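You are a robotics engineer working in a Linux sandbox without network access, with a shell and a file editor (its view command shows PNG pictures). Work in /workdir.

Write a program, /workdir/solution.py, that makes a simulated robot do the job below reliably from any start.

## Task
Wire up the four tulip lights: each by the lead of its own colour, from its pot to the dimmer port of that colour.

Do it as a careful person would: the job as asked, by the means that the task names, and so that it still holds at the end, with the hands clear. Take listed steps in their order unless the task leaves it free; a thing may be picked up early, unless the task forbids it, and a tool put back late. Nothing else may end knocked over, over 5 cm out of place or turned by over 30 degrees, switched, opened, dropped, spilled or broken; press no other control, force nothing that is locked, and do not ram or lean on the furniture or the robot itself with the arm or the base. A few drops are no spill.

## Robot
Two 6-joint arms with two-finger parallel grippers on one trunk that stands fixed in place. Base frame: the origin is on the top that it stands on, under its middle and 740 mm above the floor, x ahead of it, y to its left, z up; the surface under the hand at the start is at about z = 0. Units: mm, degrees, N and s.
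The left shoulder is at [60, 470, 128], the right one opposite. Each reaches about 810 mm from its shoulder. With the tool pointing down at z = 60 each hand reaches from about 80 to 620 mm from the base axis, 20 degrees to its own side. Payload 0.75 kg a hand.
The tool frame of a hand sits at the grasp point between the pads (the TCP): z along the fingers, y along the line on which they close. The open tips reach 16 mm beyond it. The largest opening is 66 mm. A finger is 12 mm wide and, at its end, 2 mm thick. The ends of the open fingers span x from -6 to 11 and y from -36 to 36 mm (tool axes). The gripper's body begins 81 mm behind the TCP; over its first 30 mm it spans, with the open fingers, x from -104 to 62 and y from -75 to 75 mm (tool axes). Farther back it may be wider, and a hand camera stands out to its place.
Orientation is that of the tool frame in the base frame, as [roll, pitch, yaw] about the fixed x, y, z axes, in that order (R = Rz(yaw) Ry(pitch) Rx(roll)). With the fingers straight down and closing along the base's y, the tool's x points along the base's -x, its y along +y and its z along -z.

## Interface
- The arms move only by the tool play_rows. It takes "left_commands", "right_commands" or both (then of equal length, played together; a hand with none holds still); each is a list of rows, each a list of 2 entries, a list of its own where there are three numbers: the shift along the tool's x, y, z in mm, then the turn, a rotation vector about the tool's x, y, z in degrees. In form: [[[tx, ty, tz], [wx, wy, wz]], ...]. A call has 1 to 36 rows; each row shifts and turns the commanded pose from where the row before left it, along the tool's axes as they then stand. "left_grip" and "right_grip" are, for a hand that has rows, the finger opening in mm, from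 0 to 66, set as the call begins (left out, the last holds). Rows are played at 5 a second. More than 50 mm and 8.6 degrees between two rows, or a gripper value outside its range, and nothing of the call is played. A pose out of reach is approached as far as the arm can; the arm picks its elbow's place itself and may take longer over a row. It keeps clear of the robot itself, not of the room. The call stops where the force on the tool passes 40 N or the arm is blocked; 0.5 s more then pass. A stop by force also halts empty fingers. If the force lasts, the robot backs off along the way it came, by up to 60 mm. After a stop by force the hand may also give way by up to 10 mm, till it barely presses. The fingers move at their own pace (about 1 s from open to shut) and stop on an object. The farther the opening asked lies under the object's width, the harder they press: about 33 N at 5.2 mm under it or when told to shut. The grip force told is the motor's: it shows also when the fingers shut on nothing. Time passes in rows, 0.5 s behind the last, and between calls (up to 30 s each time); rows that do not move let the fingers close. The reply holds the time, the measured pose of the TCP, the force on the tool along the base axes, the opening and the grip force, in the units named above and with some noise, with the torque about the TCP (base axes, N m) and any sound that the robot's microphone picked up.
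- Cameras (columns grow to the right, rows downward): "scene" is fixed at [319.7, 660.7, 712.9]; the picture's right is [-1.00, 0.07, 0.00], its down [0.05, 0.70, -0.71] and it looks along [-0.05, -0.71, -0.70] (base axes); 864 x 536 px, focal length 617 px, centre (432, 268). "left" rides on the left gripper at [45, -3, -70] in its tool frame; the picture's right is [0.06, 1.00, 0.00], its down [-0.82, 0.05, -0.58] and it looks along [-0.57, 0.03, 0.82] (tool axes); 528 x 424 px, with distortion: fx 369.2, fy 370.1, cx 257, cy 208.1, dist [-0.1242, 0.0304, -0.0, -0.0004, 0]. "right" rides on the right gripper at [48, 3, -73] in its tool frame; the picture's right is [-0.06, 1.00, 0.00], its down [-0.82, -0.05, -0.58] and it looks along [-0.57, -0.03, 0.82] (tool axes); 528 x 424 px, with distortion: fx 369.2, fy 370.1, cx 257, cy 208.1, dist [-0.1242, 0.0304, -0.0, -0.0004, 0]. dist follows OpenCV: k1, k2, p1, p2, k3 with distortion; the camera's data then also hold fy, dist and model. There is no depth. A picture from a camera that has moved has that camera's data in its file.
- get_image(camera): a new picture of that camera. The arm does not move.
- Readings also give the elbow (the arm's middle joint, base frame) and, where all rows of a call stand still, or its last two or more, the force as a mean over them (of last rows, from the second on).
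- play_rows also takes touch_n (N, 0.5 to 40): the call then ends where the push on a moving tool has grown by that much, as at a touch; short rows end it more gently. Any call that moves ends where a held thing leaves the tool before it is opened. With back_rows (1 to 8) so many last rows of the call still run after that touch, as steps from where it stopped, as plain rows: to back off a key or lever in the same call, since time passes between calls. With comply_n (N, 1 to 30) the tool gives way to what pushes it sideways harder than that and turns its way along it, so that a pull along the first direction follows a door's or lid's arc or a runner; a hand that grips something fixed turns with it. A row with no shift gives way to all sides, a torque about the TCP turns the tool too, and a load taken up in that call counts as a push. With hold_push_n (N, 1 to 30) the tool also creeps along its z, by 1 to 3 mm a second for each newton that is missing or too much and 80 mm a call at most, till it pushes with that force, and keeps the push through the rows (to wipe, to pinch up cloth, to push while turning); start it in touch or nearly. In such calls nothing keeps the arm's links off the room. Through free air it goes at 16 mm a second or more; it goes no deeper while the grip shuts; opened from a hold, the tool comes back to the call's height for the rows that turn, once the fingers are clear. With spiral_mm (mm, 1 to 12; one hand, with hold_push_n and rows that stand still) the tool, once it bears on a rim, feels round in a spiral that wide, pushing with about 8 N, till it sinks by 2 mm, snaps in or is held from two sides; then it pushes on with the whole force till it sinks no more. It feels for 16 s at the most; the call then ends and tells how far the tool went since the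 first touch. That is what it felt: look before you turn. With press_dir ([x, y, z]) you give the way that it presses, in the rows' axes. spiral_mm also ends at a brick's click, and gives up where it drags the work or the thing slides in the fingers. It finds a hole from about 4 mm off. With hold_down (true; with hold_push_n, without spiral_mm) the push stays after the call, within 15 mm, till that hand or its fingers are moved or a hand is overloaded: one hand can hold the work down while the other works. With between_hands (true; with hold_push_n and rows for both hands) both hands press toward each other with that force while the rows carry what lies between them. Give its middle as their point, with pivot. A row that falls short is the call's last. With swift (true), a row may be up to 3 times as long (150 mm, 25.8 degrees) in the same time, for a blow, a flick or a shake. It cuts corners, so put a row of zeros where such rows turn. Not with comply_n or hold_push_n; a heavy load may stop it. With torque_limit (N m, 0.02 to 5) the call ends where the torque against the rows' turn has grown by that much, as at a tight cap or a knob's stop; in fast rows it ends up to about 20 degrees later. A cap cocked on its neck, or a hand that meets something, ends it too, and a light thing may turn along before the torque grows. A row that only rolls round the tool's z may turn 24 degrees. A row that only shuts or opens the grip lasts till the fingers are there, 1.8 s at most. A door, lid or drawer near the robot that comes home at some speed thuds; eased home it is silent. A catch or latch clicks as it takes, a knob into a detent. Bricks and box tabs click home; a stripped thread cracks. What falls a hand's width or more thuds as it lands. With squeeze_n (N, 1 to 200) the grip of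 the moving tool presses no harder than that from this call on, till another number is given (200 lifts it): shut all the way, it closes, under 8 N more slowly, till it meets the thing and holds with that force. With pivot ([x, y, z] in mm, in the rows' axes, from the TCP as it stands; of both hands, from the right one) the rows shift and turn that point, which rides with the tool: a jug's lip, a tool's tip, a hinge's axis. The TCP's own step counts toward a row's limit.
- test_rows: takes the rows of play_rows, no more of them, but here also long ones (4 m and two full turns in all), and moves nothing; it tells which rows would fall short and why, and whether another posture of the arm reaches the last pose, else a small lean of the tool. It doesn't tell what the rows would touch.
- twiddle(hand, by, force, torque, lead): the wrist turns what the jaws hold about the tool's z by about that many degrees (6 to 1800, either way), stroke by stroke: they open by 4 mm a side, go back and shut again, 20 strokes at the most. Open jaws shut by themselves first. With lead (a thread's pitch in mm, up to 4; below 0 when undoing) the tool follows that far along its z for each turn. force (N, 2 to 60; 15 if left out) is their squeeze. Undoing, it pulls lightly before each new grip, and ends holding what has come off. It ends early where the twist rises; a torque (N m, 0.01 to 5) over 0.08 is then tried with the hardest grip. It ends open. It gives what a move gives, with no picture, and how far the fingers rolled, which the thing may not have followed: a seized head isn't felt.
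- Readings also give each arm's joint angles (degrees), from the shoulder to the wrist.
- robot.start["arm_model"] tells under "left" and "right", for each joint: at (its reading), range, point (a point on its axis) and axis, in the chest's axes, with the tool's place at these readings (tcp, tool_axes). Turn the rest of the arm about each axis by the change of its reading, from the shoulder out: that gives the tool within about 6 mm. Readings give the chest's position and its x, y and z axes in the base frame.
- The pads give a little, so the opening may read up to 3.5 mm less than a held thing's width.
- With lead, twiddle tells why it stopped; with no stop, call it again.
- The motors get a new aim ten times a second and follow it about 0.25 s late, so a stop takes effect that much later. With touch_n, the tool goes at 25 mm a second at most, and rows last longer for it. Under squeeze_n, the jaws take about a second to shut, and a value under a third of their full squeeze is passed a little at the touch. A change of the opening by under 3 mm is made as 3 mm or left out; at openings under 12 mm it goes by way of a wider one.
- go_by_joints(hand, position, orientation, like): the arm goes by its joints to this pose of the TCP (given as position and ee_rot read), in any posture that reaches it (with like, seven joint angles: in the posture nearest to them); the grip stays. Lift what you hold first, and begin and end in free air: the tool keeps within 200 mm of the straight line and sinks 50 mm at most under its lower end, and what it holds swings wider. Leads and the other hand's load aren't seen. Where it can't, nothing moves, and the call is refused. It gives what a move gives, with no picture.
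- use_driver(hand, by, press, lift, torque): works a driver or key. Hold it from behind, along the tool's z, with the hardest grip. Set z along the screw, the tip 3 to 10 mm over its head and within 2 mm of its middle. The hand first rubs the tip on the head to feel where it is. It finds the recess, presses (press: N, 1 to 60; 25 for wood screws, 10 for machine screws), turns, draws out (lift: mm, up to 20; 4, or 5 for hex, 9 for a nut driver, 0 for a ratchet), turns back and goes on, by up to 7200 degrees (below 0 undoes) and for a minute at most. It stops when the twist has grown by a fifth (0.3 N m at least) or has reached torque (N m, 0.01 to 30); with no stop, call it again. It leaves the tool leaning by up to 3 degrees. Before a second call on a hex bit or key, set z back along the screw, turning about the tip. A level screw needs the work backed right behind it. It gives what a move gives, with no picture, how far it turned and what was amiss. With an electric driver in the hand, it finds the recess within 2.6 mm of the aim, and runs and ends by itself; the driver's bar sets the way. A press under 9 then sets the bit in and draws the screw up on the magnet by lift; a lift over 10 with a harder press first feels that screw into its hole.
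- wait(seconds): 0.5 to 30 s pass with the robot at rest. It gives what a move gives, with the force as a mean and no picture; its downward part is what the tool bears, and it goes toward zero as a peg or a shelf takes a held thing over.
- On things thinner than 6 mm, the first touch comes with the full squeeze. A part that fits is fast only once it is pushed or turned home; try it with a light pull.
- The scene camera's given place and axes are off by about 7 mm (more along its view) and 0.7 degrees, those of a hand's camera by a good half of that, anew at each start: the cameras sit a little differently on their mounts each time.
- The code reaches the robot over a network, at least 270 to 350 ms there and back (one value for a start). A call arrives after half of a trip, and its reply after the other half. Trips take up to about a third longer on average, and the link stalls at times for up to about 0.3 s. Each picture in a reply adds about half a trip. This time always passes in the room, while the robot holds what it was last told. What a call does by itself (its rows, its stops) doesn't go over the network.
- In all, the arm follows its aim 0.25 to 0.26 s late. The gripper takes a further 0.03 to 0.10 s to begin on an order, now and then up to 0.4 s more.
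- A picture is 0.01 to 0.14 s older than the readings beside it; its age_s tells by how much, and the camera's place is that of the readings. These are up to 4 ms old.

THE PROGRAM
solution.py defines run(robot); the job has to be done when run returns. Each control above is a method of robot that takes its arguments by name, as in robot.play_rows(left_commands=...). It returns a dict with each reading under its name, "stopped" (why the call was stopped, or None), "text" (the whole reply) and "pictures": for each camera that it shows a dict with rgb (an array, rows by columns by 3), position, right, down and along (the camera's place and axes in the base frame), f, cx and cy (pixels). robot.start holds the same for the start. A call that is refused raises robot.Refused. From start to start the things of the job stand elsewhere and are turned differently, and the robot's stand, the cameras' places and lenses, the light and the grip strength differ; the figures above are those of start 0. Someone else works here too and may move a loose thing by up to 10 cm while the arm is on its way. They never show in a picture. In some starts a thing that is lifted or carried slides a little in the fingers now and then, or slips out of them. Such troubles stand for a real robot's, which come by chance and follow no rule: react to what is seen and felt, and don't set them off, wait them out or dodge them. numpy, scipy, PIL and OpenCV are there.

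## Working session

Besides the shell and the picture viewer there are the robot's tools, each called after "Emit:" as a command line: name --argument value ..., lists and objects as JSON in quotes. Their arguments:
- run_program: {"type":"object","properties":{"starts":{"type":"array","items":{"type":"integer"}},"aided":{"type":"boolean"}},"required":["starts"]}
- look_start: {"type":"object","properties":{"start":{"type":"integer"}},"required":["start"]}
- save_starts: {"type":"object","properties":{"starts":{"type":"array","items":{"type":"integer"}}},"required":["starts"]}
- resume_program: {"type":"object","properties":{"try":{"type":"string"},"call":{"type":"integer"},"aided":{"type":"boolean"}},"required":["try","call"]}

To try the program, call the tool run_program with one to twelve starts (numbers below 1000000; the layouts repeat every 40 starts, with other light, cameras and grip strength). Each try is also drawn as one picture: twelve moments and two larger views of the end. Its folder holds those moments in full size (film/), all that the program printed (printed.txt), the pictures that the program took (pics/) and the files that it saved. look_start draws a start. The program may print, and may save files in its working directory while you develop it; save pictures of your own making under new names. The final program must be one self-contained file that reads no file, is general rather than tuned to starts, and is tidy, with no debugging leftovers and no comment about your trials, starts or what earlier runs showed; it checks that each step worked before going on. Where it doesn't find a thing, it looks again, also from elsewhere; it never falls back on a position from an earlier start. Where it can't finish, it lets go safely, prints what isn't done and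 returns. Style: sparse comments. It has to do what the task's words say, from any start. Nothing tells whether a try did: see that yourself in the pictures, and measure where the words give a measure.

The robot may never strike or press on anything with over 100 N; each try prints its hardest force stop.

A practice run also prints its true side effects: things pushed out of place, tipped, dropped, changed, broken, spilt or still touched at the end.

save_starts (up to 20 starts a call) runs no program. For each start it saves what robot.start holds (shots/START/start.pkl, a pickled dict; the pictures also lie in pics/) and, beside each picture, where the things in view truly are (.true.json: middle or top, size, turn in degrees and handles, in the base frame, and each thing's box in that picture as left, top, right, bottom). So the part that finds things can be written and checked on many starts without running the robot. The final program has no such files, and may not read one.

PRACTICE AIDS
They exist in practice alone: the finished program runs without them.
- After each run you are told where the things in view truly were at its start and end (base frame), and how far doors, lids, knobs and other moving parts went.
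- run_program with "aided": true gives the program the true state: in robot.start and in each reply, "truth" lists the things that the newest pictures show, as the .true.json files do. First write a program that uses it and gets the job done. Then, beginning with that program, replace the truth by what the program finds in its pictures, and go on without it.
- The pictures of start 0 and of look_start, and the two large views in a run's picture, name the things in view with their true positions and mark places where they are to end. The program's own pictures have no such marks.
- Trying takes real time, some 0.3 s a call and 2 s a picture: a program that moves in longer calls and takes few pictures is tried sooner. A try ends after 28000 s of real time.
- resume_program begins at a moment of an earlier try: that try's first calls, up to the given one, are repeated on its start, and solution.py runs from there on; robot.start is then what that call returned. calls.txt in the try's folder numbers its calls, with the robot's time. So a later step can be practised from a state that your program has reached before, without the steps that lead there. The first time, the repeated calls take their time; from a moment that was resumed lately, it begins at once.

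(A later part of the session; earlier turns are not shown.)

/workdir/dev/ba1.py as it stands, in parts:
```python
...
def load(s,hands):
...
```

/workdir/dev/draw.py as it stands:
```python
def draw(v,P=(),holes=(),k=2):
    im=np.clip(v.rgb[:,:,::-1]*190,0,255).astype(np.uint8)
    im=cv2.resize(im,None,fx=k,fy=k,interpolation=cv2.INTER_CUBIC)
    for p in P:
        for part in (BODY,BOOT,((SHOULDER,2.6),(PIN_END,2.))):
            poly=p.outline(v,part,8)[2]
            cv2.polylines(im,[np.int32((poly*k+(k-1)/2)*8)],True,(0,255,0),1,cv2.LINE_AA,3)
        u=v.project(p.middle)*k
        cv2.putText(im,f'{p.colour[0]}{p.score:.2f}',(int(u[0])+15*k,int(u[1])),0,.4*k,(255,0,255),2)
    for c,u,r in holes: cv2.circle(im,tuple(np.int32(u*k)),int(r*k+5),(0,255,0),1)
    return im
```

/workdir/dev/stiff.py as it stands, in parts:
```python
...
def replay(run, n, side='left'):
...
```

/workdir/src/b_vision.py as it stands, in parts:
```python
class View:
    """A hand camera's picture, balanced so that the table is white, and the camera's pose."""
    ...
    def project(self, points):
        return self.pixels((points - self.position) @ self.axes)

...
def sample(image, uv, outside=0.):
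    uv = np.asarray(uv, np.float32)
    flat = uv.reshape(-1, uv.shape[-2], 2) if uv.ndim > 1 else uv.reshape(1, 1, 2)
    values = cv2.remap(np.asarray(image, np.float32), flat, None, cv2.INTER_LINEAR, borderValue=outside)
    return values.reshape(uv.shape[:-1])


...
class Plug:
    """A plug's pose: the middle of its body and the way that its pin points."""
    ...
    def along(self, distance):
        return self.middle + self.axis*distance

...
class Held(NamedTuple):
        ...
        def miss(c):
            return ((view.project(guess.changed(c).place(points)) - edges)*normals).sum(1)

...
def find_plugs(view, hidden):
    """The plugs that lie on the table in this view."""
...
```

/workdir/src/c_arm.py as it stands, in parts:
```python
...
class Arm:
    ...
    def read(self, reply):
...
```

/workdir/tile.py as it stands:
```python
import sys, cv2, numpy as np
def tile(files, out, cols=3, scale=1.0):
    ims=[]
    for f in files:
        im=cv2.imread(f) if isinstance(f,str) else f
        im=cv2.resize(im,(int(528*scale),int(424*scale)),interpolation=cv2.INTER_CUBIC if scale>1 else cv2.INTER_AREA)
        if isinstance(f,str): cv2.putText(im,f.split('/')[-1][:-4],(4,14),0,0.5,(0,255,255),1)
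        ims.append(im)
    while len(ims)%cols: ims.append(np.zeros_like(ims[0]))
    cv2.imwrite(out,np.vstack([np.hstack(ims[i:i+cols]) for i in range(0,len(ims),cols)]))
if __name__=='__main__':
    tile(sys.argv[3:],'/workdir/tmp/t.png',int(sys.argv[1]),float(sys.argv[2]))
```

```bash
cd /workdir/runs/ && cat > ../dev/pl.sh <<'EOF'
#!/bin/sh
# usage: pl.sh run from to  (call numbers)
awk -v a=$2 -v b=$3 '{n=$0; sub(/^ *(>> |\[)/,"",n); n=n+0; if(n>=a&&n<=b) print}' /workdir/runs/$1/log.txt | grep -v 'holes\|plugs' | sed 's/the force on the tool passed its limit//; s/(the readings.*//; s/push adv/adv/; s/  */ /g; s/\(red\|white\|yellow\|blue\) \[/[/' | cut -c1-${4:-150}
EOF
chmod +x ../dev/pl.sh; grep -n '===' 021_start27/log.txt | head -12 | cut -c1-100; ../dev/pl.sh 021_start27 250 330
```

```text
26:[31 v11] === connect 1 white [-126.3   69.4    6.9] h5.2 r-0.8 s0.91  0.0
58:[71 v22] === connect 2 yellow [ -55.2 -143.4    6.8] h-26.1 r-0.0 s0.95  0.0
85:[102 v29] === connect 0 red [-102.8  297.2    6.9] h7.0 r-1.1 s0.93  0.0
115:[136 v37] === connect 7 blue [-162.9 -170.5    6.9] h-0.6 r-0.2 s0.93  0.0
141:[167 v43] === connect 4 blue [-162.   -97.9    7. ] h-0.9 r-0.2 s0.82  0.0
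170:[203 v51] === connect 6 yellow [-23.9 -79.1   6.9] h-25.9 r-0.0 s0.79  1.4610164483019705
203:[241 v61] === connect 5 white [-120.7   -1.9    6.9] h4.9 r-0.7 s0.89  8.708894086479752
262:[298 v80] === reseat 5 None None
287:[326 v91] === connect 3 red [-94.3 226.3   6.9] h7.5 r-0.7 s0.95  0.0
317:[365 v100] === inspect
327:[375 v104] === reseat 4 None None
332:[377 v105] === reseat 4 None None
[251 v64] held [ 2.5 -0. -4.1] 31.3 gap 13.0 | [-117.4 1.5 6.5] h-38.0 r-1.1 s0.79 T[ 9.7 -1.5 -0.7] h-38 r0
[255 v65] mouth 5 [ 0.23 -0.54]
[255 v65] held [ 4. -0.1 -3.7] 37.0 gap 13.0 | [-43.7 -60.8 44.6] h-0.7 r-5.5 s0.77 T[11.1 -1. 0.2] h1 r1
[261 v65] approach 0.78
[262 v66] held [ 3.3 -0.1 -3. ] 36.4 gap 13.2 | [-25.4 -62.2 44.3] h-1.1 r0.4 s0.75 T[ 9.8 -0.5 0.5] h3 r7
[263 v66] adv 0.0 F 0.0 lift 0.0 at [-19.1 -62.4 44.3] [-8. -2. 2.] 
[264 v66] adv 1.9 F 0.0 lift 0.0 at [-18.8 -62.2 44.2] [-10. -2. 2.] 
[265 v66] adv 2.2 F 3.0 lift 0.0 at [-17.5 -62.5 43.1] [-11. -4. 1.] 
[266 v66] adv 3.5 F 3.0 lift 0.0 at [-17.1 -63.1 43.3] [-14. -4. 4.] 
[267 v66] adv 3.9 F 6.0 lift 0.0 at [-16.9 -63.3 42.8] [-17. -5. 4.] 
[268 v66] adv 4.1 F 9.0 lift 0.0 at [-16.9 -63.4 42.8] [-22. -3. 5.] 
[269 v67] held [ 3.1 -0.5 -0. ] 40.7 gap 13.0 | [-19.4 -63.9 41.3] h-1.7 r-4.1 s0.70 T[9.8 0.1 0.6] h3 r5
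[270 v67] adv 4.1 F 12.0 lift -1.5 at [-16.9 -63.3 42.7] [-22. -2. 8.] 
[271 v68] held [ 3.2 -0.5 0.2] 41.0 gap 13.0 | [-19.4 -63.5 41. ] h-1.8 r-4.5 s0.71 T[ 9.8 -0.2 0.9] h3 r5
[272 v68] adv 4.1 F 15.0 lift -3.0 at [-16.5 -62.9 42.3] [-21. -6. 10.] 
[273 v69] held [ 3.1 -0.4 0. ] 39.1 gap 13.0 | [-19.4 -63.6 40.4] h-2.4 r-2.5 s0.69 T[9.8 0.8 1.4] h2 r6
[274 v69] adv 4.5 F 18.0 lift -4.3 at [-16.4 -62.8 42.2] [-24. -7. 12.] 
[275 v70] held [ 3.3 -0.4 0.1] 39.5 gap 13.0 | [-19.2 -63.1 39.9] h-2.7 r-2.9 s0.69 T[9.6 0.3 0.9] h2 r7
[276 v70] adv 4.6 F 22.0 lift -5.7 at [-14.1 -62.9 42.8] [-19. -1. 15.] 
 >> 277 stopped in row 3 (right hand): at 40 N 
[277 v70] adv 6.9 F 22.0 lift -5.7 at [-13.9 -62.5 42.8] [0. 3. 3.] CUT
[278 v71] held [ 3.2 -0.4 -0.6] 41.7 gap 13.0 | [-17. -62.6 41.2] h-2.9 r-4.6 s0.67 T[10.4 -0.1 0.6] h1 r5
 >> 279 stopped in row 4 (right hand): at 43 N 
[279 v71] adv 7.1 F 26.0 lift -7.2 at [-13.8 -62.6 42.9] [0. 3. 3.] CUT
[280 v72] held [ 3.5 -0.8 -0.1] 42.9 gap 13.0 | [-16.9 -63.2 40.7] h-3.9 r-5.7 s0.66 T[10.3 0.4 1.1] h1 r5
 >> 281 stopped in row 5 (right hand): at 40 N 
[281 v72] adv 7.2 F 30.0 lift -8.7 at [-11.7 -62.3 43.1] [-1. 4. 4.] CUT
 >> 282 stopped in row 4 (right hand): at 40 N 
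[282 v72] adv 9.3 F 30.0 lift -8.7 at [-11.6 -62.5 43.1] [0. 3. 3.] CUT
[283 v73] held [ 4.1 -0.7 -0.8] 42.3 gap 13.0 | [-15.5 -63.2 41.4] h-3.2 r-5.1 s0.69 T[ 9.9 -0.6 1.5] h2 r4
 >> 284 stopped in row 3 (right hand): at 43 N 
[284 v73] adv 9.4 F 34.0 lift -10.2 at [-11.5 -62.4 43.1] [-0. 4. 2.] CUT
[285 v74] held [ 4.2 -0.5 -1.3] 41.5 gap 13.0 | [-15.8 -63.1 41.3] h-2.7 r-4.3 s0.70 T[10.2 -0.6 0.5] h2 r5
 >> 286 stopped in row 3 (right hand): at 46 N 
[286 v74] adv 9.5 F 38.0 lift -11.7 at [-11.4 -62.4 43.1] [-1. 3. 3.] CUT
[287 v75] held [ 4.3 -0.5 -1.3] 41.6 gap 13.0 | [-16.1 -62.8 41.4] h-3.0 r-4.4 s0.69 T[10.5 0.1 0.4] h2 r5
 >> 288 stopped in row 3 (right hand): at 45 N 
[288 v75] adv 9.6 F 43.0 lift -13.2 at [-11.4 -62.4 43.2] [1. 4. 3.] CUT
[289 v76] held [ 3.9 -0.5 -1.1] 40.7 gap 13.0 | [-15.5 -63.1 41.5] h-2.7 r-3.3 s0.69 T[9.9 0.3 0.3] h2 r5
 >> 290 stopped in row 3 (right hand): at 47 N 
[290 v76] adv 9.6 F 48.0 lift -14.7 at [-11.4 -62.4 43.1] [-0. 3. 3.] CUT
[291 v77] held [ 4.2 -0.6 -0.9] 41.8 gap 13.0 | [-15.3 -63. 41.1] h-3.3 r-4.4 s0.69 T[9.7 0.2 0.7] h2 r5
 >> 292 stopped in row 3 (right hand): at 49 N 
[292 v77] adv 9.6 F 53.0 lift -16.2 at [-11.4 -62.4 43. ] [-1. 4. 4.] CUT
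[293 v78] held [ 4. -0.6 -0.9] 41.9 gap 12.7 | [-15.1 -63. 41.1] h-3.3 r-4.5 s0.68 T[9.5 0.2 0.7] h2 r5
 >> 294 heard: snap
[294 v78] pushed True
[295 v79] held [ 3.8 -0.6 -1.3] 43.0 gap 13.0 | [-15.5 -63.7 42.4] h-2.3 r-5.6 s0.72 T[ 9.9 -0.1 0.5] h2 r3
[298 v80] seated 5 [-16.8 -62.1 45.1] h-1.8 r2.5 s0.83 T[11.2 -0.7 -2.3] h0 r3
[298 v80] connect STOPPED a white plug is not home
[298 v80] recover
[298 v80] === reseat 5 None None
[300 v81] seated 5 [-16.4 -62.2 45. ] h-1.4 r2.3 s0.87 T[10.8 -0.5 -2.1] h0 r3
[302 v81] approach 0.40
[304 v82] held [-4.9 -0.4 0.5] 26.3 gap 12.7 | [-14.2 -62.6 44.1] h-1.7 r3.5 s0.81 T[ 8.6 -0.2 -1.2] h0 r3
[305 v82] adv 0.0 F 0.0 lift 0.0 at [-18.6 -61.8 42.3] [-10. -11. 7.] 
[306 v82] adv 0.2 F 3.0 lift 0.0 at [-18.6 -62. 42.3] [-12. -9. 6.] 
[307 v82] adv 0.2 F 6.0 lift 0.0 at [-18.5 -62.1 42.2] [-14. -9. 6.] 
[308 v82] adv 0.2 F 9.0 lift 0.0 at [-18.5 -62.2 42.2] [-19. -10. 6.] 
[309 v83] held [-4.9 -0.4 0.5] 25.6 gap 12.7 | [-14.2 -62.9 44. ] h-1.7 r4.0 s0.80 T[ 8.6 0.1 -1.1] h0 r3
[310 v83] adv 0.2 F 12.0 lift 1.5 at [-18.4 -62.2 42.2] [-17. -12. 0.] 
[311 v84] held [-4.8 -0.3 0.4] 25.4 gap 12.7 | [-13.9 -62.9 43.8] h-1.5 r4.1 s0.78 T[ 8.3 0.1 -0.9] h1 r4
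[312 v84] adv 0.3 F 15.0 lift 3.0 at [-18.4 -62.3 42.3] [-13. -7. 0.] 
[313 v85] held [-5. -0.3 0.6] 25.2 gap 12.7 | [-14.1 -62.8 44. ] h-1.3 r4.2 s0.81 T[ 8.5 0. -1.1] h1 r4
[314 v85] adv 0.3 F 18.0 lift 4.5 at [-18.2 -62.6 42.1] [-12. -8. -4.] 
[315 v86] held [-5. -0.3 0.6] 25.3 gap 12.7 | [-13.7 -63. 44. ] h-0.9 r4.0 s0.88 T[ 9.1 0.2 -1.1] h1 r3
[316 v86] adv 0.5 F 22.0 lift 6.0 at [-17.4 -62.9 42.4] [-12. -7. -4.] 
[317 v87] held [-4.4 -0.2 -0.1] 25.9 gap 12.7 | [-13.6 -63.2 44.4] h-0.7 r3.4 s0.85 T[ 9. -0.6 -1.6] h1 r3
[318 v87] adv 1.4 F 26.0 lift 7.5 at [-16.6 -63. 43.9] [-10. -5. -4.] 
[319 v88] held [-3.7 -0.1 -0. ] 29.2 gap 12.7 | [-13.7 -63. 45.8] h-0.6 r0.0 s0.82 T[10.1 -0.8 -1.9] h-1 r0
[320 v88] adv 2.1 F 30.0 lift 7.5 at [-16.4 -63.1 44. ] [-12. -4. -2.] 
[321 v89] held [-3.6 -0.1 -0.1] 29.0 gap 12.7 | [-13.6 -63.1 45.7] h-0.6 r-0.1 s0.84 T[10. -0.7 -1.8] h-1 r0
[322 v89] pushed False
[323 v90] held [-3.7 -0.1 -0.1] 29.0 gap 12.7 | [-13.6 -62.7 45.6] h-0.6 r-0.0 s0.84 T[10. -1.1 -1.8] h-1 r0
[326 v91] seated 5 [-13. -62.5 45.2] h-0.3 r-0.0 s0.80 T[ 9.4 -1.3 -1.3] h-1 r0
[326 v91] === connect 3 [-94.3 226.3 6.9] h7.5 r-0.7 s0.95 0.0
[328 v92] examined [-93.7 223.9 6.8] h13.6 r-0.3 s0.90 T[10.1 -0.7 -0.9] h14 r0
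[328 v92] pick right Held(colour='red', middle=array([ 0.85, 0. , -4.53]), tilt=30)
```

```bash
cd /workdir && dev/pl.sh 021_start27 241 251; python3 tile.py 4 .75 runs/021_start27/v0{62,63,64,65,66,67,72,82}*  runs/021_start27/v10{2,3,5,6}*
```

```text
[241 v61] seated 6 [ -13.2 -154.7 45. ] h-0.0 r0.4 s0.91 T[ 9.5 -1.3 -1.2] h180 r0
[241 v61] === connect 5 [-120.7 -1.9 6.9] h4.9 r-0.7 s0.89 8.708894086479752
[245 v63] examined [-117.9 0.6 6.9] h-38.2 r-0.8 s0.93 T[ 9.1 -0.6 -1.2] h-39 r0
[245 v63] pick right Held(colour='white', middle=array([ 0.85, 0. , -4.53]), tilt=30)
[248 v63] approach 0.73
[251 v64] held [ 2.5 -0. -4.1] 31.3 gap 13.0 | [-117.4 1.5 6.5] h-38.0 r-1.1 s0.79 T[ 9.7 -1.5 -0.7] h-38 r0
```

View /workdir/tmp/t.png

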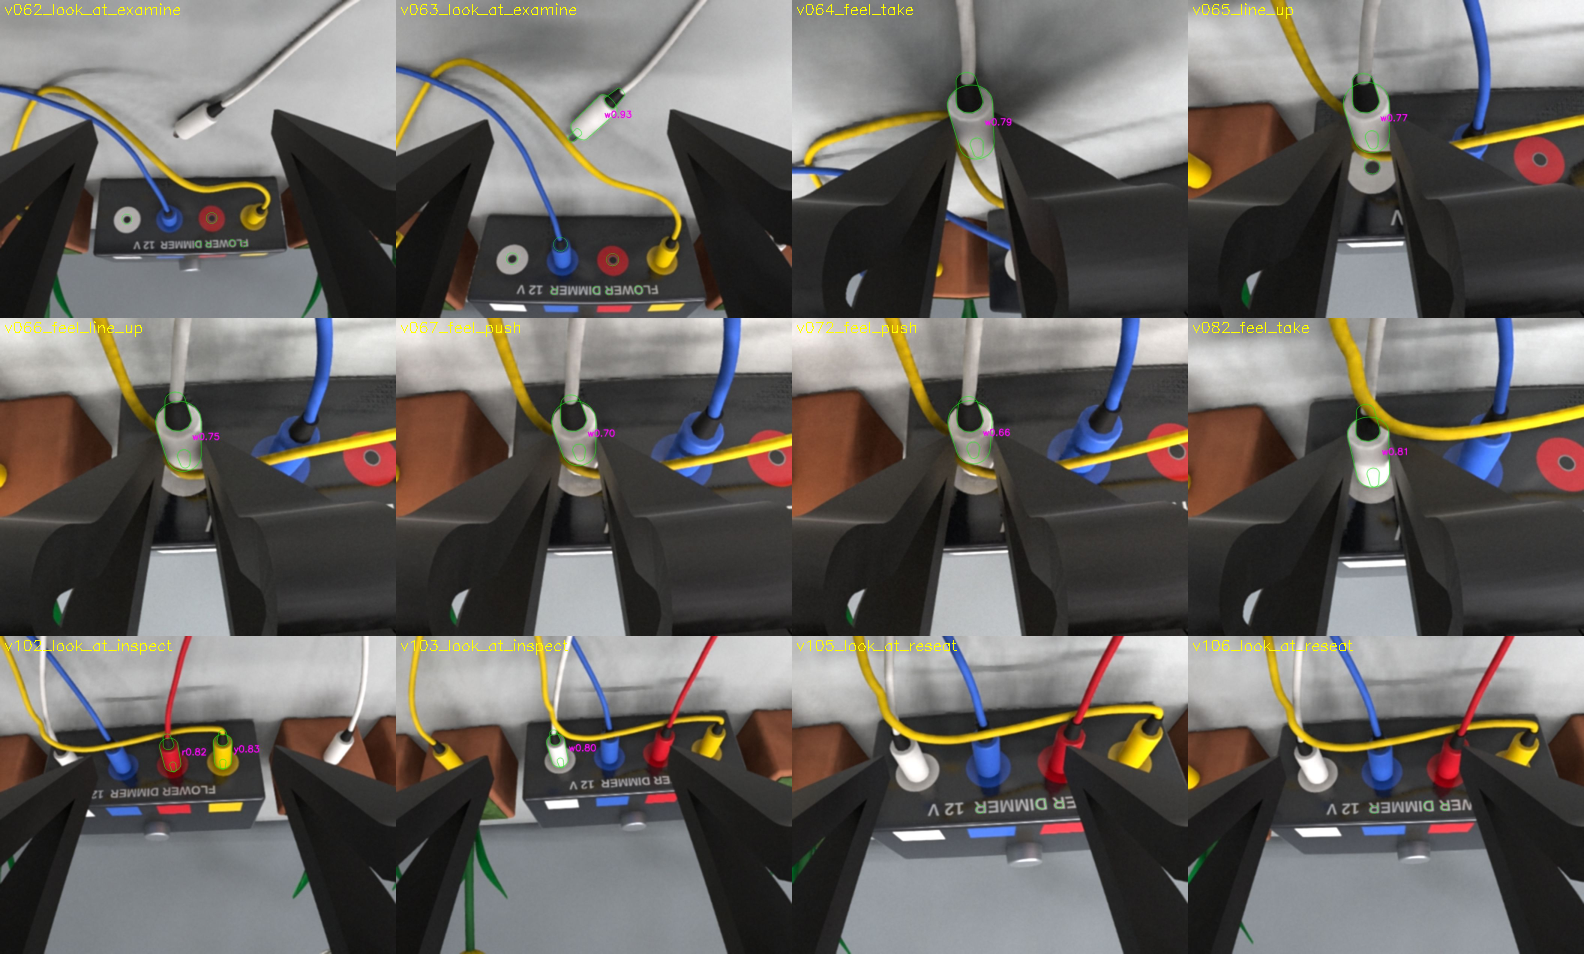

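```bash
cd /workdir && grep -n '===' runs/021_start3/log.txt | head -12 | cut -c1-100; dev/pl.sh 021_start3 270 285;  ls runs/021_start3/ | grep '^v0[789]' | tr '\n' ' '; grep -h -o 'gap [0-9.]*' runs/01[37]*/log.txt runs/021*/log.txt | sort | uniq -c
```

```text
26:[31 v11] === connect 1 white [-82.6 105.6   6.9] h8.2 r-0.9 s0.87  0.0
54:[62 v17] === reseat 1 None None
97:[108 v33] === connect 4 blue [-46.7 -96.9   6.9] h-14.8 r-0.9 s0.91  0.0
129:[151 v42] === connect 2 yellow [-132.3  -80.     6.9] h-10.7 r0.1 s0.97  0.0
156:[187 v49] === connect 7 blue [ -68.3 -165.4    6.8] h-17.0 r0.1 s0.84  0.0
194:[236 v62] === connect 6 yellow [-122.3  -11.8    6.9] h-8.3 r-0.8 s0.92  6.936778985408337
229:[278 v72] === connect 5 white [-72.9  34.8   6.9] h9.3 r-0.7 s0.79  0.5975141408091926
236:[283 v73] === connect 0 red [-52.4 292.4   6.9] h8.2 r-0.4 s0.95  0.0
267:[327 v81] === connect 3 red [-43.2 221.6   6.9] h7.6 r-0.1 s0.94  0.19987357167949366
302:[369 v92] === connect 5 white [-57.   30.4   7. ] h-7.3 r0.5 s0.84  36.411130338620815
318:[387 v101] === connect 5 white [-56.6  30.3   6.9] h-6.8 r0.5 s0.77  36.74689557155857
333:[403 v109] === connect 5 white [-56.8  30.9   6.9] h-7.7 r-0.6 s0.86  34.58012094558491
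[270 v70] held [-1.1 0. -3.5] 29.8 gap 12.5 | [ -17.6 -155.6 45.2] h0.1 r-0.2 s0.89 T[-2.2 3.6 -4.7] h1 r-1
[271 v70] adv 10.0 F 15.0 lift -0.2 at [ -15.1 -157.2 42.2] [-18. 19. 2.] 
 >> 272 heard: snap
[272 v70] adv 11.3 F 15.0 lift -0.2 at [ -12.5 -157.1 41.8] [-9. -5. 10.] 
[273 v70] adv 14.0 F 15.0 lift -0.2 at [ -12.3 -157.2 41.6] [-22. 25. 1.] 
[274 v70] pushed True
[275 v71] held [-1.1 0. -3.6] 29.0 gap 12.5 | [ -13.7 -155.5 44.5] h0.4 r0.5 s0.88 T[-2.1 3.5 -4. ] h1 r0
[278 v72] seated 6 [ -14.3 -154.4 44.6] h-2.6 r0.4 s0.93 T[-2.5 3.5 -4.2] h-2 r0
[278 v72] === connect 5 [-72.9 34.8 6.9] h9.3 r-0.7 s0.79 0.5975141408091926
[281 v73] examined [-56.5 30. 6.9] h-7.5 r0.5 s0.77 T[-10.9 1.1 -0.9] h-8 r0
[281 v73] pick right Held(colour='white', middle=array([-4.46, 0. , -1.15]), tilt=35)
[283 v73] connect STOPPED out of reach
[283 v73] recover
[283 v73] === connect 0 [-52.4 292.4 6.9] h8.2 r-0.4 s0.95 0.0
v070_feel_push.jpg v071_feel_finish.jpg v072_finish.jpg v073_look_at_examine.jpg v074_look_at_examine.jpg v075_feel_take.jpg v076_line_up.jpg v077_feel_line_up.jpg v078_line_up.jpg v079_feel_line_up.jpg v080_feel_finish.jpg v081_finish.jpg v082_look_at_examine.jpg v083_feel_take.jpg v084_line_up.jpg v085_feel_line_up.jpg v086_feel_push.jpg v087_feel_push.jpg v088_feel_push.jpg v089_feel_finish.jpg v090_finish.jpg v091_look_at_search.jpg v092_look_at_search.jpg v093_look_at_examine.jpg v094_look_at_examine.jpg v095_look_at_examine.jpg v096_look_at_examine.jpg v097_look_at_search.jpg v098_look_at_search.jpg v099_look_at_search.jpg       3 gap 12.2
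     14 gap 12.3
     13 gap 12.4
    200 gap 12.5
     11 gap 12.6
     46 gap 12.7
      3 gap 12.8
     14 gap 13.0
      2 gap 13.2
```

```bash
cd /workdir && python3 tile.py 4 .75 runs/021_start3/v0{73,91,92,93,94,95,96,97}*; grep -h 'gap 12.[78]' runs/01[37]*/log.txt runs/021*/log.txt -c
```

```text
0
0
4
42
3
```

View /workdir/tmp/t.png

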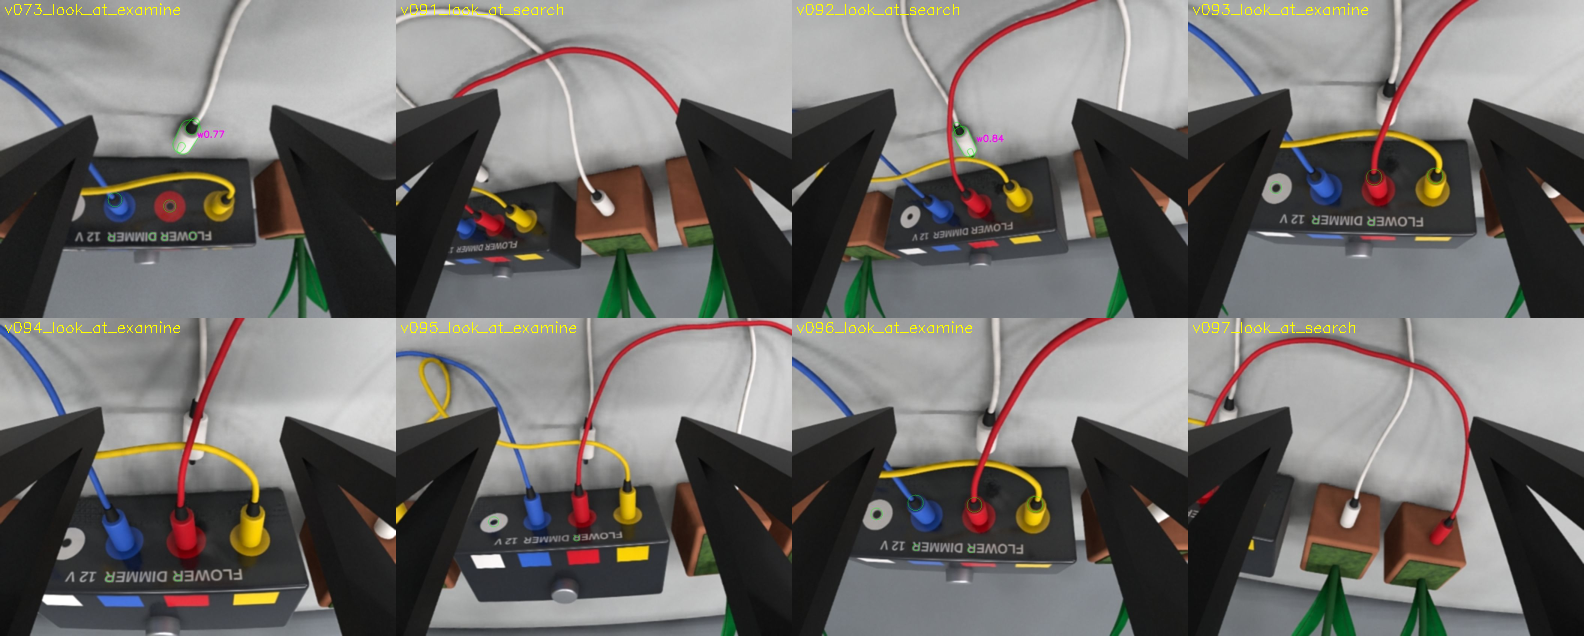

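```bash
cd /workdir && dev/pl.sh 021_start3 212 236 110; grep -n '===' runs/021_start0/log.txt | sed -n 4,5p | cut -c1-100; dev/pl.sh 021_start0 150 205 125
```

```text
[212 v55] held [ 0.6 -0.1 -5.2] 29.6 gap 12.5 | [ -26.8 -250. 44.7] h-0.2 r0.0 s0.89 T[-9.8 1.2 -1.4] h0 r0
[213 v55] adv 0.0 F 0.0 lift 0.0 at [ -21.3 -249.6 40.7] [-10. -8. -0.] 
[214 v55] adv 2.4 F 0.0 lift 0.0 at [ -18.7 -251. 40.3] [-10. -8. 1.] 
[215 v55] adv 5.0 F 0.0 lift 0.0 at [ -17.3 -250. 40.6] [-13. -7. 3.] 
[216 v55] adv 6.5 F 0.0 lift 0.0 at [ -16.3 -249.6 40.7] [-16. -10. 3.] 
[217 v55] adv 7.4 F 3.0 lift 0.0 at [ -15.3 -249.5 40.9] [-20. -12. 4.] 
[218 v55] adv 8.4 F 3.0 lift 0.0 at [ -15. -249.5 40.9] [-22. -11. 5.] 
[219 v55] adv 8.7 F 6.0 lift 0.0 at [ -14.5 -249.5 40.8] [-21. -7. 5.] 
[220 v55] adv 9.2 F 9.0 lift 0.0 at [ -12.7 -249.6 40.8] [-22. -8. 4.] 
[221 v55] adv 11.0 F 9.0 lift 0.0 at [ -12. -249.6 40.7] [-22. -7. 4.] 
[222 v56] held [ 0.6 -0.1 -5.1] 27.8 gap 12.5 | [ -15. -249.7 44.6] h0.0 r1.7 s0.87 T[-10.6 0.9 -1.3] h0 r2
[223 v56] adv 11.8 F 12.0 lift 0.8 at [ -10.4 -249.4 40.8] [-22. -8. 0.] 
[224 v56] adv 13.3 F 12.0 lift 0.8 at [ -10.4 -249.2 40.8] [-24. -8. 4.] 
[225 v57] held [ 0.6 -0.1 -5.2] 27.9 gap 12.5 | [ -13.6 -249.8 44.5] h-0.1 r1.3 s0.87 T[-10. 1. -0.2] h0 r1
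[226 v57] adv 13.3 F 15.0 lift 1.5 at [ -10.4 -249.2 40.8] [-23. -7. 3.] 
[227 v58] held [ 0.7 -0.1 -5.2] 28.0 gap 12.5 | [ -13.7 -249.6 44.8] h-0.2 r1.1 s0.87 T[-9.9 0.8 -0.4] h0 r1
[228 v58] adv 13.3 F 18.0 lift 2.1 at [ -10.3 -249.3 40.9] [-24. -9. -2.] 
[229 v59] held [ 0.6 -0.1 -5.1] 27.9 gap 12.5 | [ -13.6 -249.7 44.8] h-0.0 r1.0 s0.87 T[-9.9 0.9 -0.4] h0 r1
 >> 230 stopped in row 3 (right hand): at 40 N 
[230 v59] adv 13.4 F 22.0 lift 2.6 at [ -10.3 -249.7 41. ] [-0. -4. -0.] CUT
[231 v60] held [ 0.7 -0.1 -5.3] 28.1 gap 12.5 | [ -13.5 -250.1 45. ] h0.0 r0.7 s0.87 T[-10.1 1.3 -0.7] h0 r1
[232 v60] pushed False
[233 v61] held [ 0.7 -0.1 -5.3] 28.0 gap 12.5 | [ -13.7 -250. 44.7] h0.4 r0.7 s0.87 T[-9.9 1.2 -0.4] h0 r1
[236 v62] seated 7 [ -13.8 -250. 45.1] h0.4 r0.4 s0.91 T[-9.8 1.2 -0.8] h0 r1
[236 v62] === connect 6 [-122.3 -11.8 6.9] h-8.3 r-0.8 s0.92 6.936778985408337
117:[143 v37] === connect 2 yellow [-117.5 -124.5    6.9] h-22.2 r-1.0 s0.91  0.0
171:[197 v55] === connect 0 red [-27.2 273.5   6.8] h-11.8 r-0.6 s0.52  0.0
[151 v39] approach 0.93
[154 v40] held [ 1.6 -0. -5.3] 30.9 gap 12.5 | [-115.7 -131.6 7.6] h2.1 r-0.7 s0.87 T[-2. -0.7 3.5] h2 r0
[155 v40] lean (np.float64(6.0), np.int64(30))
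[158 v41] mouth 2 [0.56 0.44]
[158 v41] held [ 1.7 0.1 -5.5] 30.8 gap 12.5 | [-43.9 63.5 45.1] h0.1 r0.1 s0.88 T[-3.1 -0.2 3.5] h0 r1
[161 v41] approach 0.17
[162 v42] held [ 1.8 0.1 -5.8] 30.9 gap 12.5 | [-24.9 62.8 45.1] h0.6 r0.0 s0.85 T[-3.1 0.5 3.5] h0 r0
[163 v42] adv 0.0 F 0.0 lift 0.0 at [-19.4 64.2 41.7] [ -9. -15. 1.] 
[164 v42] adv 1.0 F 3.0 lift 0.0 at [-18.5 64.9 41.6] [-12. -16. 1.] 
[165 v42] adv 1.9 F 6.0 lift 0.0 at [-16.7 65.1 41.6] [-16. -19. 0.] 
[166 v42] adv 3.6 F 6.0 lift 0.0 at [-16.5 65.1 41.6] [-17. -18. 1.] 
[167 v42] adv 3.9 F 9.0 lift 0.0 at [-15.7 65.2 41.8] [-19. -18. 0.] 
[168 v43] held [ 1.9 0.1 -5.9] 31.0 gap 12.5 | [-20.2 63.1 45.2] h0.2 r-0.1 s0.82 T[-2.8 0.3 3.5] h0 r0
[169 v43] adv 4.6 F 12.0 lift -0.1 at [-15. 65.2 41.4] [-16. -14. 1.] 
[170 v44] held [ 1.9 0.1 -5.9] 30.9 gap 12.5 | [-19.6 63. 45.1] h0.4 r-0.1 s0.81 T[-2.4 0.4 3.5] h0 r0
[171 v44] adv 5.4 F 15.0 lift -0.1 at [-14.5 65.2 41.5] [-16. -13. 1.] 
[172 v45] held [ 1.9 0.1 -6. ] 30.9 gap 12.5 | [-19. 63. 45.2] h0.4 r-0.2 s0.80 T[-3. 0.4 3.5] h0 r0
[173 v45] adv 5.9 F 18.0 lift -0.2 at [-14.2 65.4 41.5] [-16. -12. 3.] 
[174 v46] held [ 1.9 0.1 -5.9] 30.9 gap 12.5 | [-18.7 63. 45.1] h0.4 r-0.1 s0.80 T[-2.3 0.3 3.5] h0 r0
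[175 v46] adv 6.2 F 22.0 lift -0.2 at [-13.7 65.4 41.5] [-13. -6. 3.] 
[176 v47] held [ 1.8 0.1 -5.9] 30.9 gap 12.5 | [-18.1 63. 45. ] h0.4 r-0.0 s0.81 T[-2.9 0.4 3.6] h0 r0
[177 v47] adv 6.7 F 26.0 lift -0.2 at [-13.4 65.4 41.1] [-5. 11. 8.] 
[178 v48] held [ 1.9 0.1 -6. ] 30.3 gap 12.5 | [-17.8 63.4 44.6] h-0.1 r0.6 s0.81 T[-3.2 -0.1 4.1] h0 r1
[179 v48] adv 7.0 F 30.0 lift 0.1 at [-13.1 65.2 41.1] [-14. -10. -1.] 
[180 v49] held [ 1.9 0.1 -6. ] 30.2 gap 12.5 | [-17.8 63.2 44.8] h0.3 r0.9 s0.80 T[-2.2 0.1 2.9] h1 r1
[181 v49] adv 7.3 F 34.0 lift 0.5 at [-13. 65.1 41.1] [-10. -2. -0.] 
[182 v50] held [ 2. 0.1 -6.1] 30.3 gap 12.5 | [-17.6 63. 44.8] h0.5 r0.8 s0.81 T[-2.4 0.4 3.9] h1 r1
 >> 183 stopped in row 4 (right hand): at 40 N 
[183 v50] adv 7.4 F 38.0 lift 0.9 at [-13. 65. 41.3] [ 1. -0. -1.] CUT
[184 v51] held [ 1.9 0.1 -6. ] 30.3 gap 12.5 | [-17.4 62.9 45. ] h0.4 r0.8 s0.81 T[-2.5 0.5 3.7] h1 r1
 >> 185 stopped in row 7 (right hand): at 40 N 
[185 v51] adv 7.4 F 43.0 lift 1.3 at [-12.5 64.5 42.6] [-2. -6. -1.] CUT
[186 v52] held [ 2.1 0.1 -6. ] 32.8 gap 12.5 | [-17. 62.5 46.1] h1.4 r-1.8 s0.81 T[-3. 0.9 3.5] h0 r-1
 >> 187 stopped in row 7 (right hand): the arm was blocked; the commanded pose is now the measured one
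[187 v52] adv 7.9 F 48.0 lift 0.4 at [-10.9 64.5 42.7] [-4. -8. -1.] CUT
 >> 188 stopped in row 7 (right hand): the arm was blocked; the commanded pose is now the measured one
[188 v52] adv 9.4 F 48.0 lift 0.4 at [-10.4 64.5 42.9] [-3. -7. -2.] CUT
[189 v53] held [ 2.3 0.1 -6. ] 34.1 gap 12.5 | [-15.2 62.3 45.9] h1.9 r-2.6 s0.79 T[-2.8 0. 3.7] h0 r-2
 >> 190 heard: snap
 >> 190 stopped in row 7 (right hand): at 40 N 
[190 v53] adv 10.0 F 53.0 lift -0.9 at [-10.2 64.2 43.1] [-2. -4. -0.] CUT
[191 v53] adv 10.2 F 20 lift -0.9 at [-9.5 64.4 42.9] [-7. 4. -4.] 
[192 v53] adv 10.8 F 20 lift -0.9 at [-9.5 64.4 42.9] [-2. 11. -3.] 
[193 v53] pushed True
[194 v54] held [ 2.3 0.1 -6. ] 35.0 gap 12.5 | [-13.9 62.2 46.6] h2.3 r-3.9 s0.79 T[-3.1 0.2 3. ] h-1 r-3
[197 v55] seated 2 [-12.6 62.7 45.3] h1.9 r-2.7 s0.85 T[-4.4 -0.3 4.3] h0 r-3
[197 v55] === connect 0 [-27.2 273.5 6.8] h-11.8 r-0.6 s0.52 0.0
[200 v56] examined [-26.9 273.2 6.8] h-12.4 r0.1 s0.90 T[-4.9 -0.3 4.6] h-12 r0
[200 v56] pick left Held(colour='red', middle=array([ 0.85, 0. , -4.53]), tilt=30)
[203 v56] approach 1.01
```

```bash
cd /workdir && grep  '===' runs/021_start25/log.txt | cut -c1-100; ls runs/021_start25/ | grep '^v0[0-6]' | grep 'examine\|take' | tr '\n' ' '; for r in 017_start1 021_start0 021_start3 021_start25 021_start27; do grep -A3 'pushed' runs/$r/log.txt | grep 'held\|seated' | sed 's/.*| [a-z]* \[ */h/; s/.*seated . [a-z]* \[ */s/' | awk '{printf "%s ", $1}'; echo; done
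```

```text
[31 v11] === connect 1 white [-86.2  71.4   7. ] h-9.3 r-0.5 s0.89  0.0
[61 v17] === connect 6 yellow [ -35.2 -151.1    6.9] h0.7 r-0.5 s0.91  0.0
[92 v24] === connect 2 yellow [-35.  -79.6   6.9] h0.5 r-0.5 s0.91  0.0
[135 v38] === connect 0 red [-192.6  161.5    6.9] h15.1 r0.2 s0.94  0.0
[168 v46] === connect 3 red [-173.9   93.     6.9] h15.4 r-1.1 s0.80  0.00012867385059363602
[202 v54] === connect 5 white [-103.4   54.9    6.9] h-110.7 r0.4 s0.90  125.71887362612122
[241 v65] === connect 7 blue [-187.2 -225.4    6.9] h-18.6 r0.1 s0.99  0.0
[277 v73] === connect 4 blue [-164.  -157.2    6.9] h-18.1 r0.1 s0.96  0.0
[314 v83] === inspect
v012_look_at_examine.jpg v013_feel_take.jpg v018_look_at_examine.jpg v019_feel_take.jpg v025_look_at_examine.jpg v026_feel_take.jpg v039_look_at_examine.jpg v040_feel_take.jpg v047_look_at_examine.jpg v048_feel_take.jpg v055_look_at_examine.jpg v056_feel_take.jpg v066_look_at_examine.jpg v067_feel_take.jpg s-13.4 s-13.3 s-13. [193 h-13.6 s-13.1 s-13.2 s-12.7 s-12.9 s-13.2 s-13.1 
h-14.1 s-13.9 h-13.2 s-12.8 h-14.2 s-13.6 h-13.9 s-12.6 h-13.2 s-13.4 h-14. s-13.7 h-13.3 s-13.2 h-13.5 s-13.7 
h-14.2 s-14.8 h-14. s-13.8 h-13.6 s-14.2 h-13.8 s-13.9 h-13.7 s-13.8 h-13.7 s-14.3 h-13.8 s-13.5 h-13.9 s-14.2 
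h-14.4 s-14.1 h-13.3 s-13.2 h-13.7 s-13.3 h-14.1 s-13.8 h-13. s-13.2 h-13.1 s-12.9 h-13.7 s-13.4 h-13.4 s-13.5 
h-14. s-13.7 h-12.9 s-12.5 h-13.4 s-13.3 h-13.6 s-13.4 h-14. s-12.9 h-13.2 s-13.2 h-15.5 s-16.8 h-13.6 s-13. h-13.6 s-13.4 
```

```bash
cd /workdir && python3 tile.py 4 .75 runs/021_start25/v0{02,06,12,25,39,47,54,55,56,57,58,65}*
```

```text
(no output)
```

View /workdir/tmp/t.png

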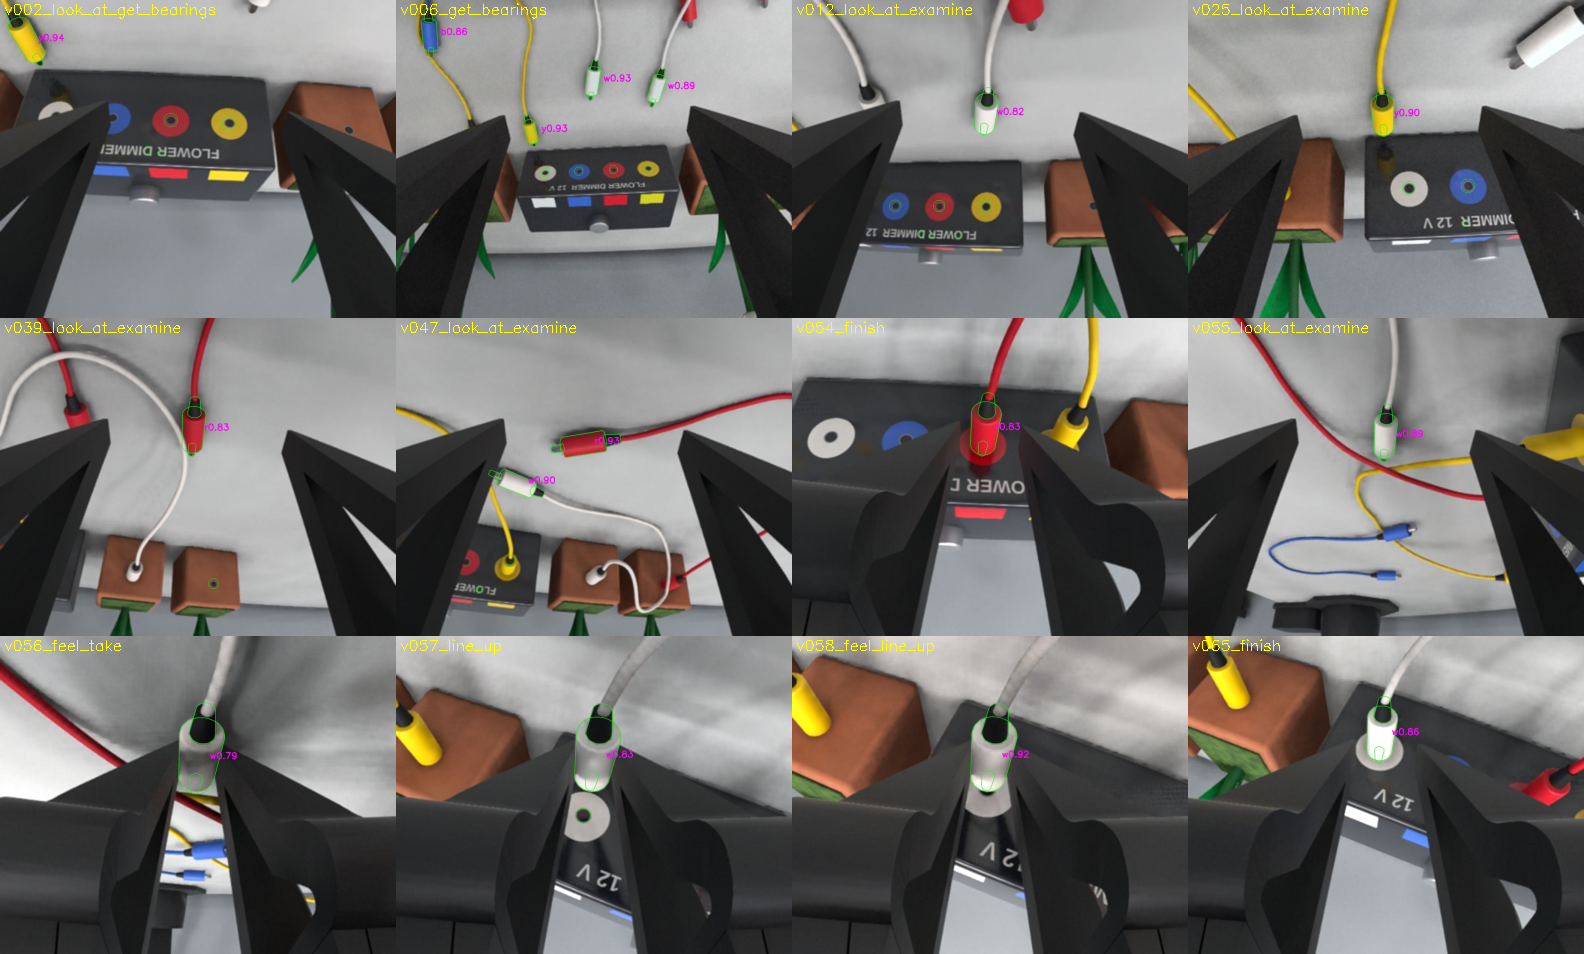

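```bash
cd /workdir && ls runs/021_start3/pics | head -4; ls runs/021_start3/pics | wc -l; cat dev/load.py | head -30; cat > dev/replay.py <<'EOF'
import glob
exec(open('/workdir/dev/load.py').read())
def views(run):
    from PIL import Image
    V,log,moves,fingers,states=pickle.load(open(f'/workdir/runs/{run}/views.pkl','rb'))
    files=sorted(f for f in glob.glob(f'/workdir/runs/{run}/pics/*.png') if not f.split('/')[-1].startswith('000'))
    assert len(files)==len(V),(len(files),len(V))
    for i,(d,f) in enumerate(zip(V,files)):
        def get(d=d,f=f):
            v=View(dict(rgb=np.array(Image.open(f).convert('RGB')),f=d['focal'][0],fy=d['focal'][1],cx=d['centre'][0],cy=d['centre'][1],dist=d['dist']))
            v.position,v.axes=d['position'],d['axes']; v.fingers=fingers[d['side']=='right']; return v
        yield i,d,get
EOF
```

```text
000_left.json
000_left.png
000_right.json
000_right.png
394
import pickle, sys, numpy as np
np.set_printoptions(precision=2, suppress=True, linewidth=200)
for f in ('a_geometry','b_vision','c_arm','d_row'):
    exec(open(f'/workdir/src/{f}.py').read())
class Fake:
    def __init__(s,n): s.start=pickle.load(open(f'/workdir/shots/{n}/start.pkl','rb'))
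exec(open('/workdir/dev/draw.py').read())
sys.path.insert(0,'/workdir')
from tile import tile
def revive(d):
    v=View({'rgb':np.clip(d['rgb']*180,0,255),'f':d['focal'][0],'fy':d['focal'][1],'cx':d['centre'][0],'cy':d['centre'][1],'dist':d['dist']})
    v.position,v.axes,v.q=d['position'],d['axes'],d['q']
    return v
def rect(v,origin,ex,ey,w,h,k=12):
    a,b=np.meshgrid(np.arange(-w*k,w*k)/k,np.arange(-h*k,h*k)/k)
    uv=v.project(origin+a[...,None]*ex+b[...,None]*ey).astype(np.float32)
    im=np.clip(cv2.remap(v.rgb,uv,None,cv2.INTER_CUBIC)[:,:,::-1]*230,0,255).astype(np.uint8)
    for x in range(-w,w):
        cv2.line(im,((x+w)*k,0),((x+w)*k,20 if x%5 else 2*h*k if x%10==0 else 40),(0,255,0) if x else (255,0,0),1)
    for y in range(-h,h): cv2.line(im,(0,(y+h)*k),(20 if y%5 else 50,(y+h)*k),(0,255,0),1)
    return im
```

```bash
cd /workdir && cat > dev/t_det.py <<'EOF'
exec(open('/workdir/dev/replay.py').read())
import time
hit=0; miss=[]; false=[]; err={}
for run in sys.argv[1:]:
    for i,d,get in views(run):
        if not any(t in d['tag'] for t in ('examine','search','bearings')) or not d['truth']: continue
        if 'bearings' in d['tag']: continue
        if run=='021_start3' and i>112: continue
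        v=get(); found=[p for p in find_plugs(v,v.fingers) if p.score>.5 and p.middle[0]<0]
        T=[Plug(t['name'].split()[0],np.array(t['centre'])-d['origin'],t['yaw']+90) for t in d['truth'] if 'plug' in t['name']]
        for t in T:
            if t.middle[2]>20: continue
            ok=[p for p in found if p.colour==t.colour and np.linalg.norm((p.middle-t.middle)[:2])<18]
            uv=v.project(t.along(np.c_[[-24,0,14]]))
            vis=(sample(v.fingers,uv,1.)<.5).all() and np.linalg.norm(t.middle-v.position)<300 and ((t.middle-v.position)@v.axes[:,2])>30
            if ok: hit+=1; found=[p for p in found if p is not ok[0]]
            elif vis: miss.append((run,i,t.colour))
        false+=[(run,i,p.colour,p.middle.round(),round(p.score,2)) for p in found]
print('hit',hit,'miss',len(miss),[f'{r[4:]}:{i}{c[0]}' for r,i,c in miss]); print('false',false)
EOF
time python3 dev/t_det.py 017_start1 021_start0 021_start3 021_start25 021_start27
```

```text
hit 63 miss 15 ['start3:63w', 'start3:64y', 'start3:93w', 'start3:94w', 'start3:95w', 'start3:96w', 'start3:98w', 'start3:102w', 'start3:103w', 'start3:104w', 'start3:105w', 'start3:110w', 'start3:111w', 'start3:112w', 'start27:62w']
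false []
real	0m21.257s
user	0m21.197s
sys	0m0.256s
```

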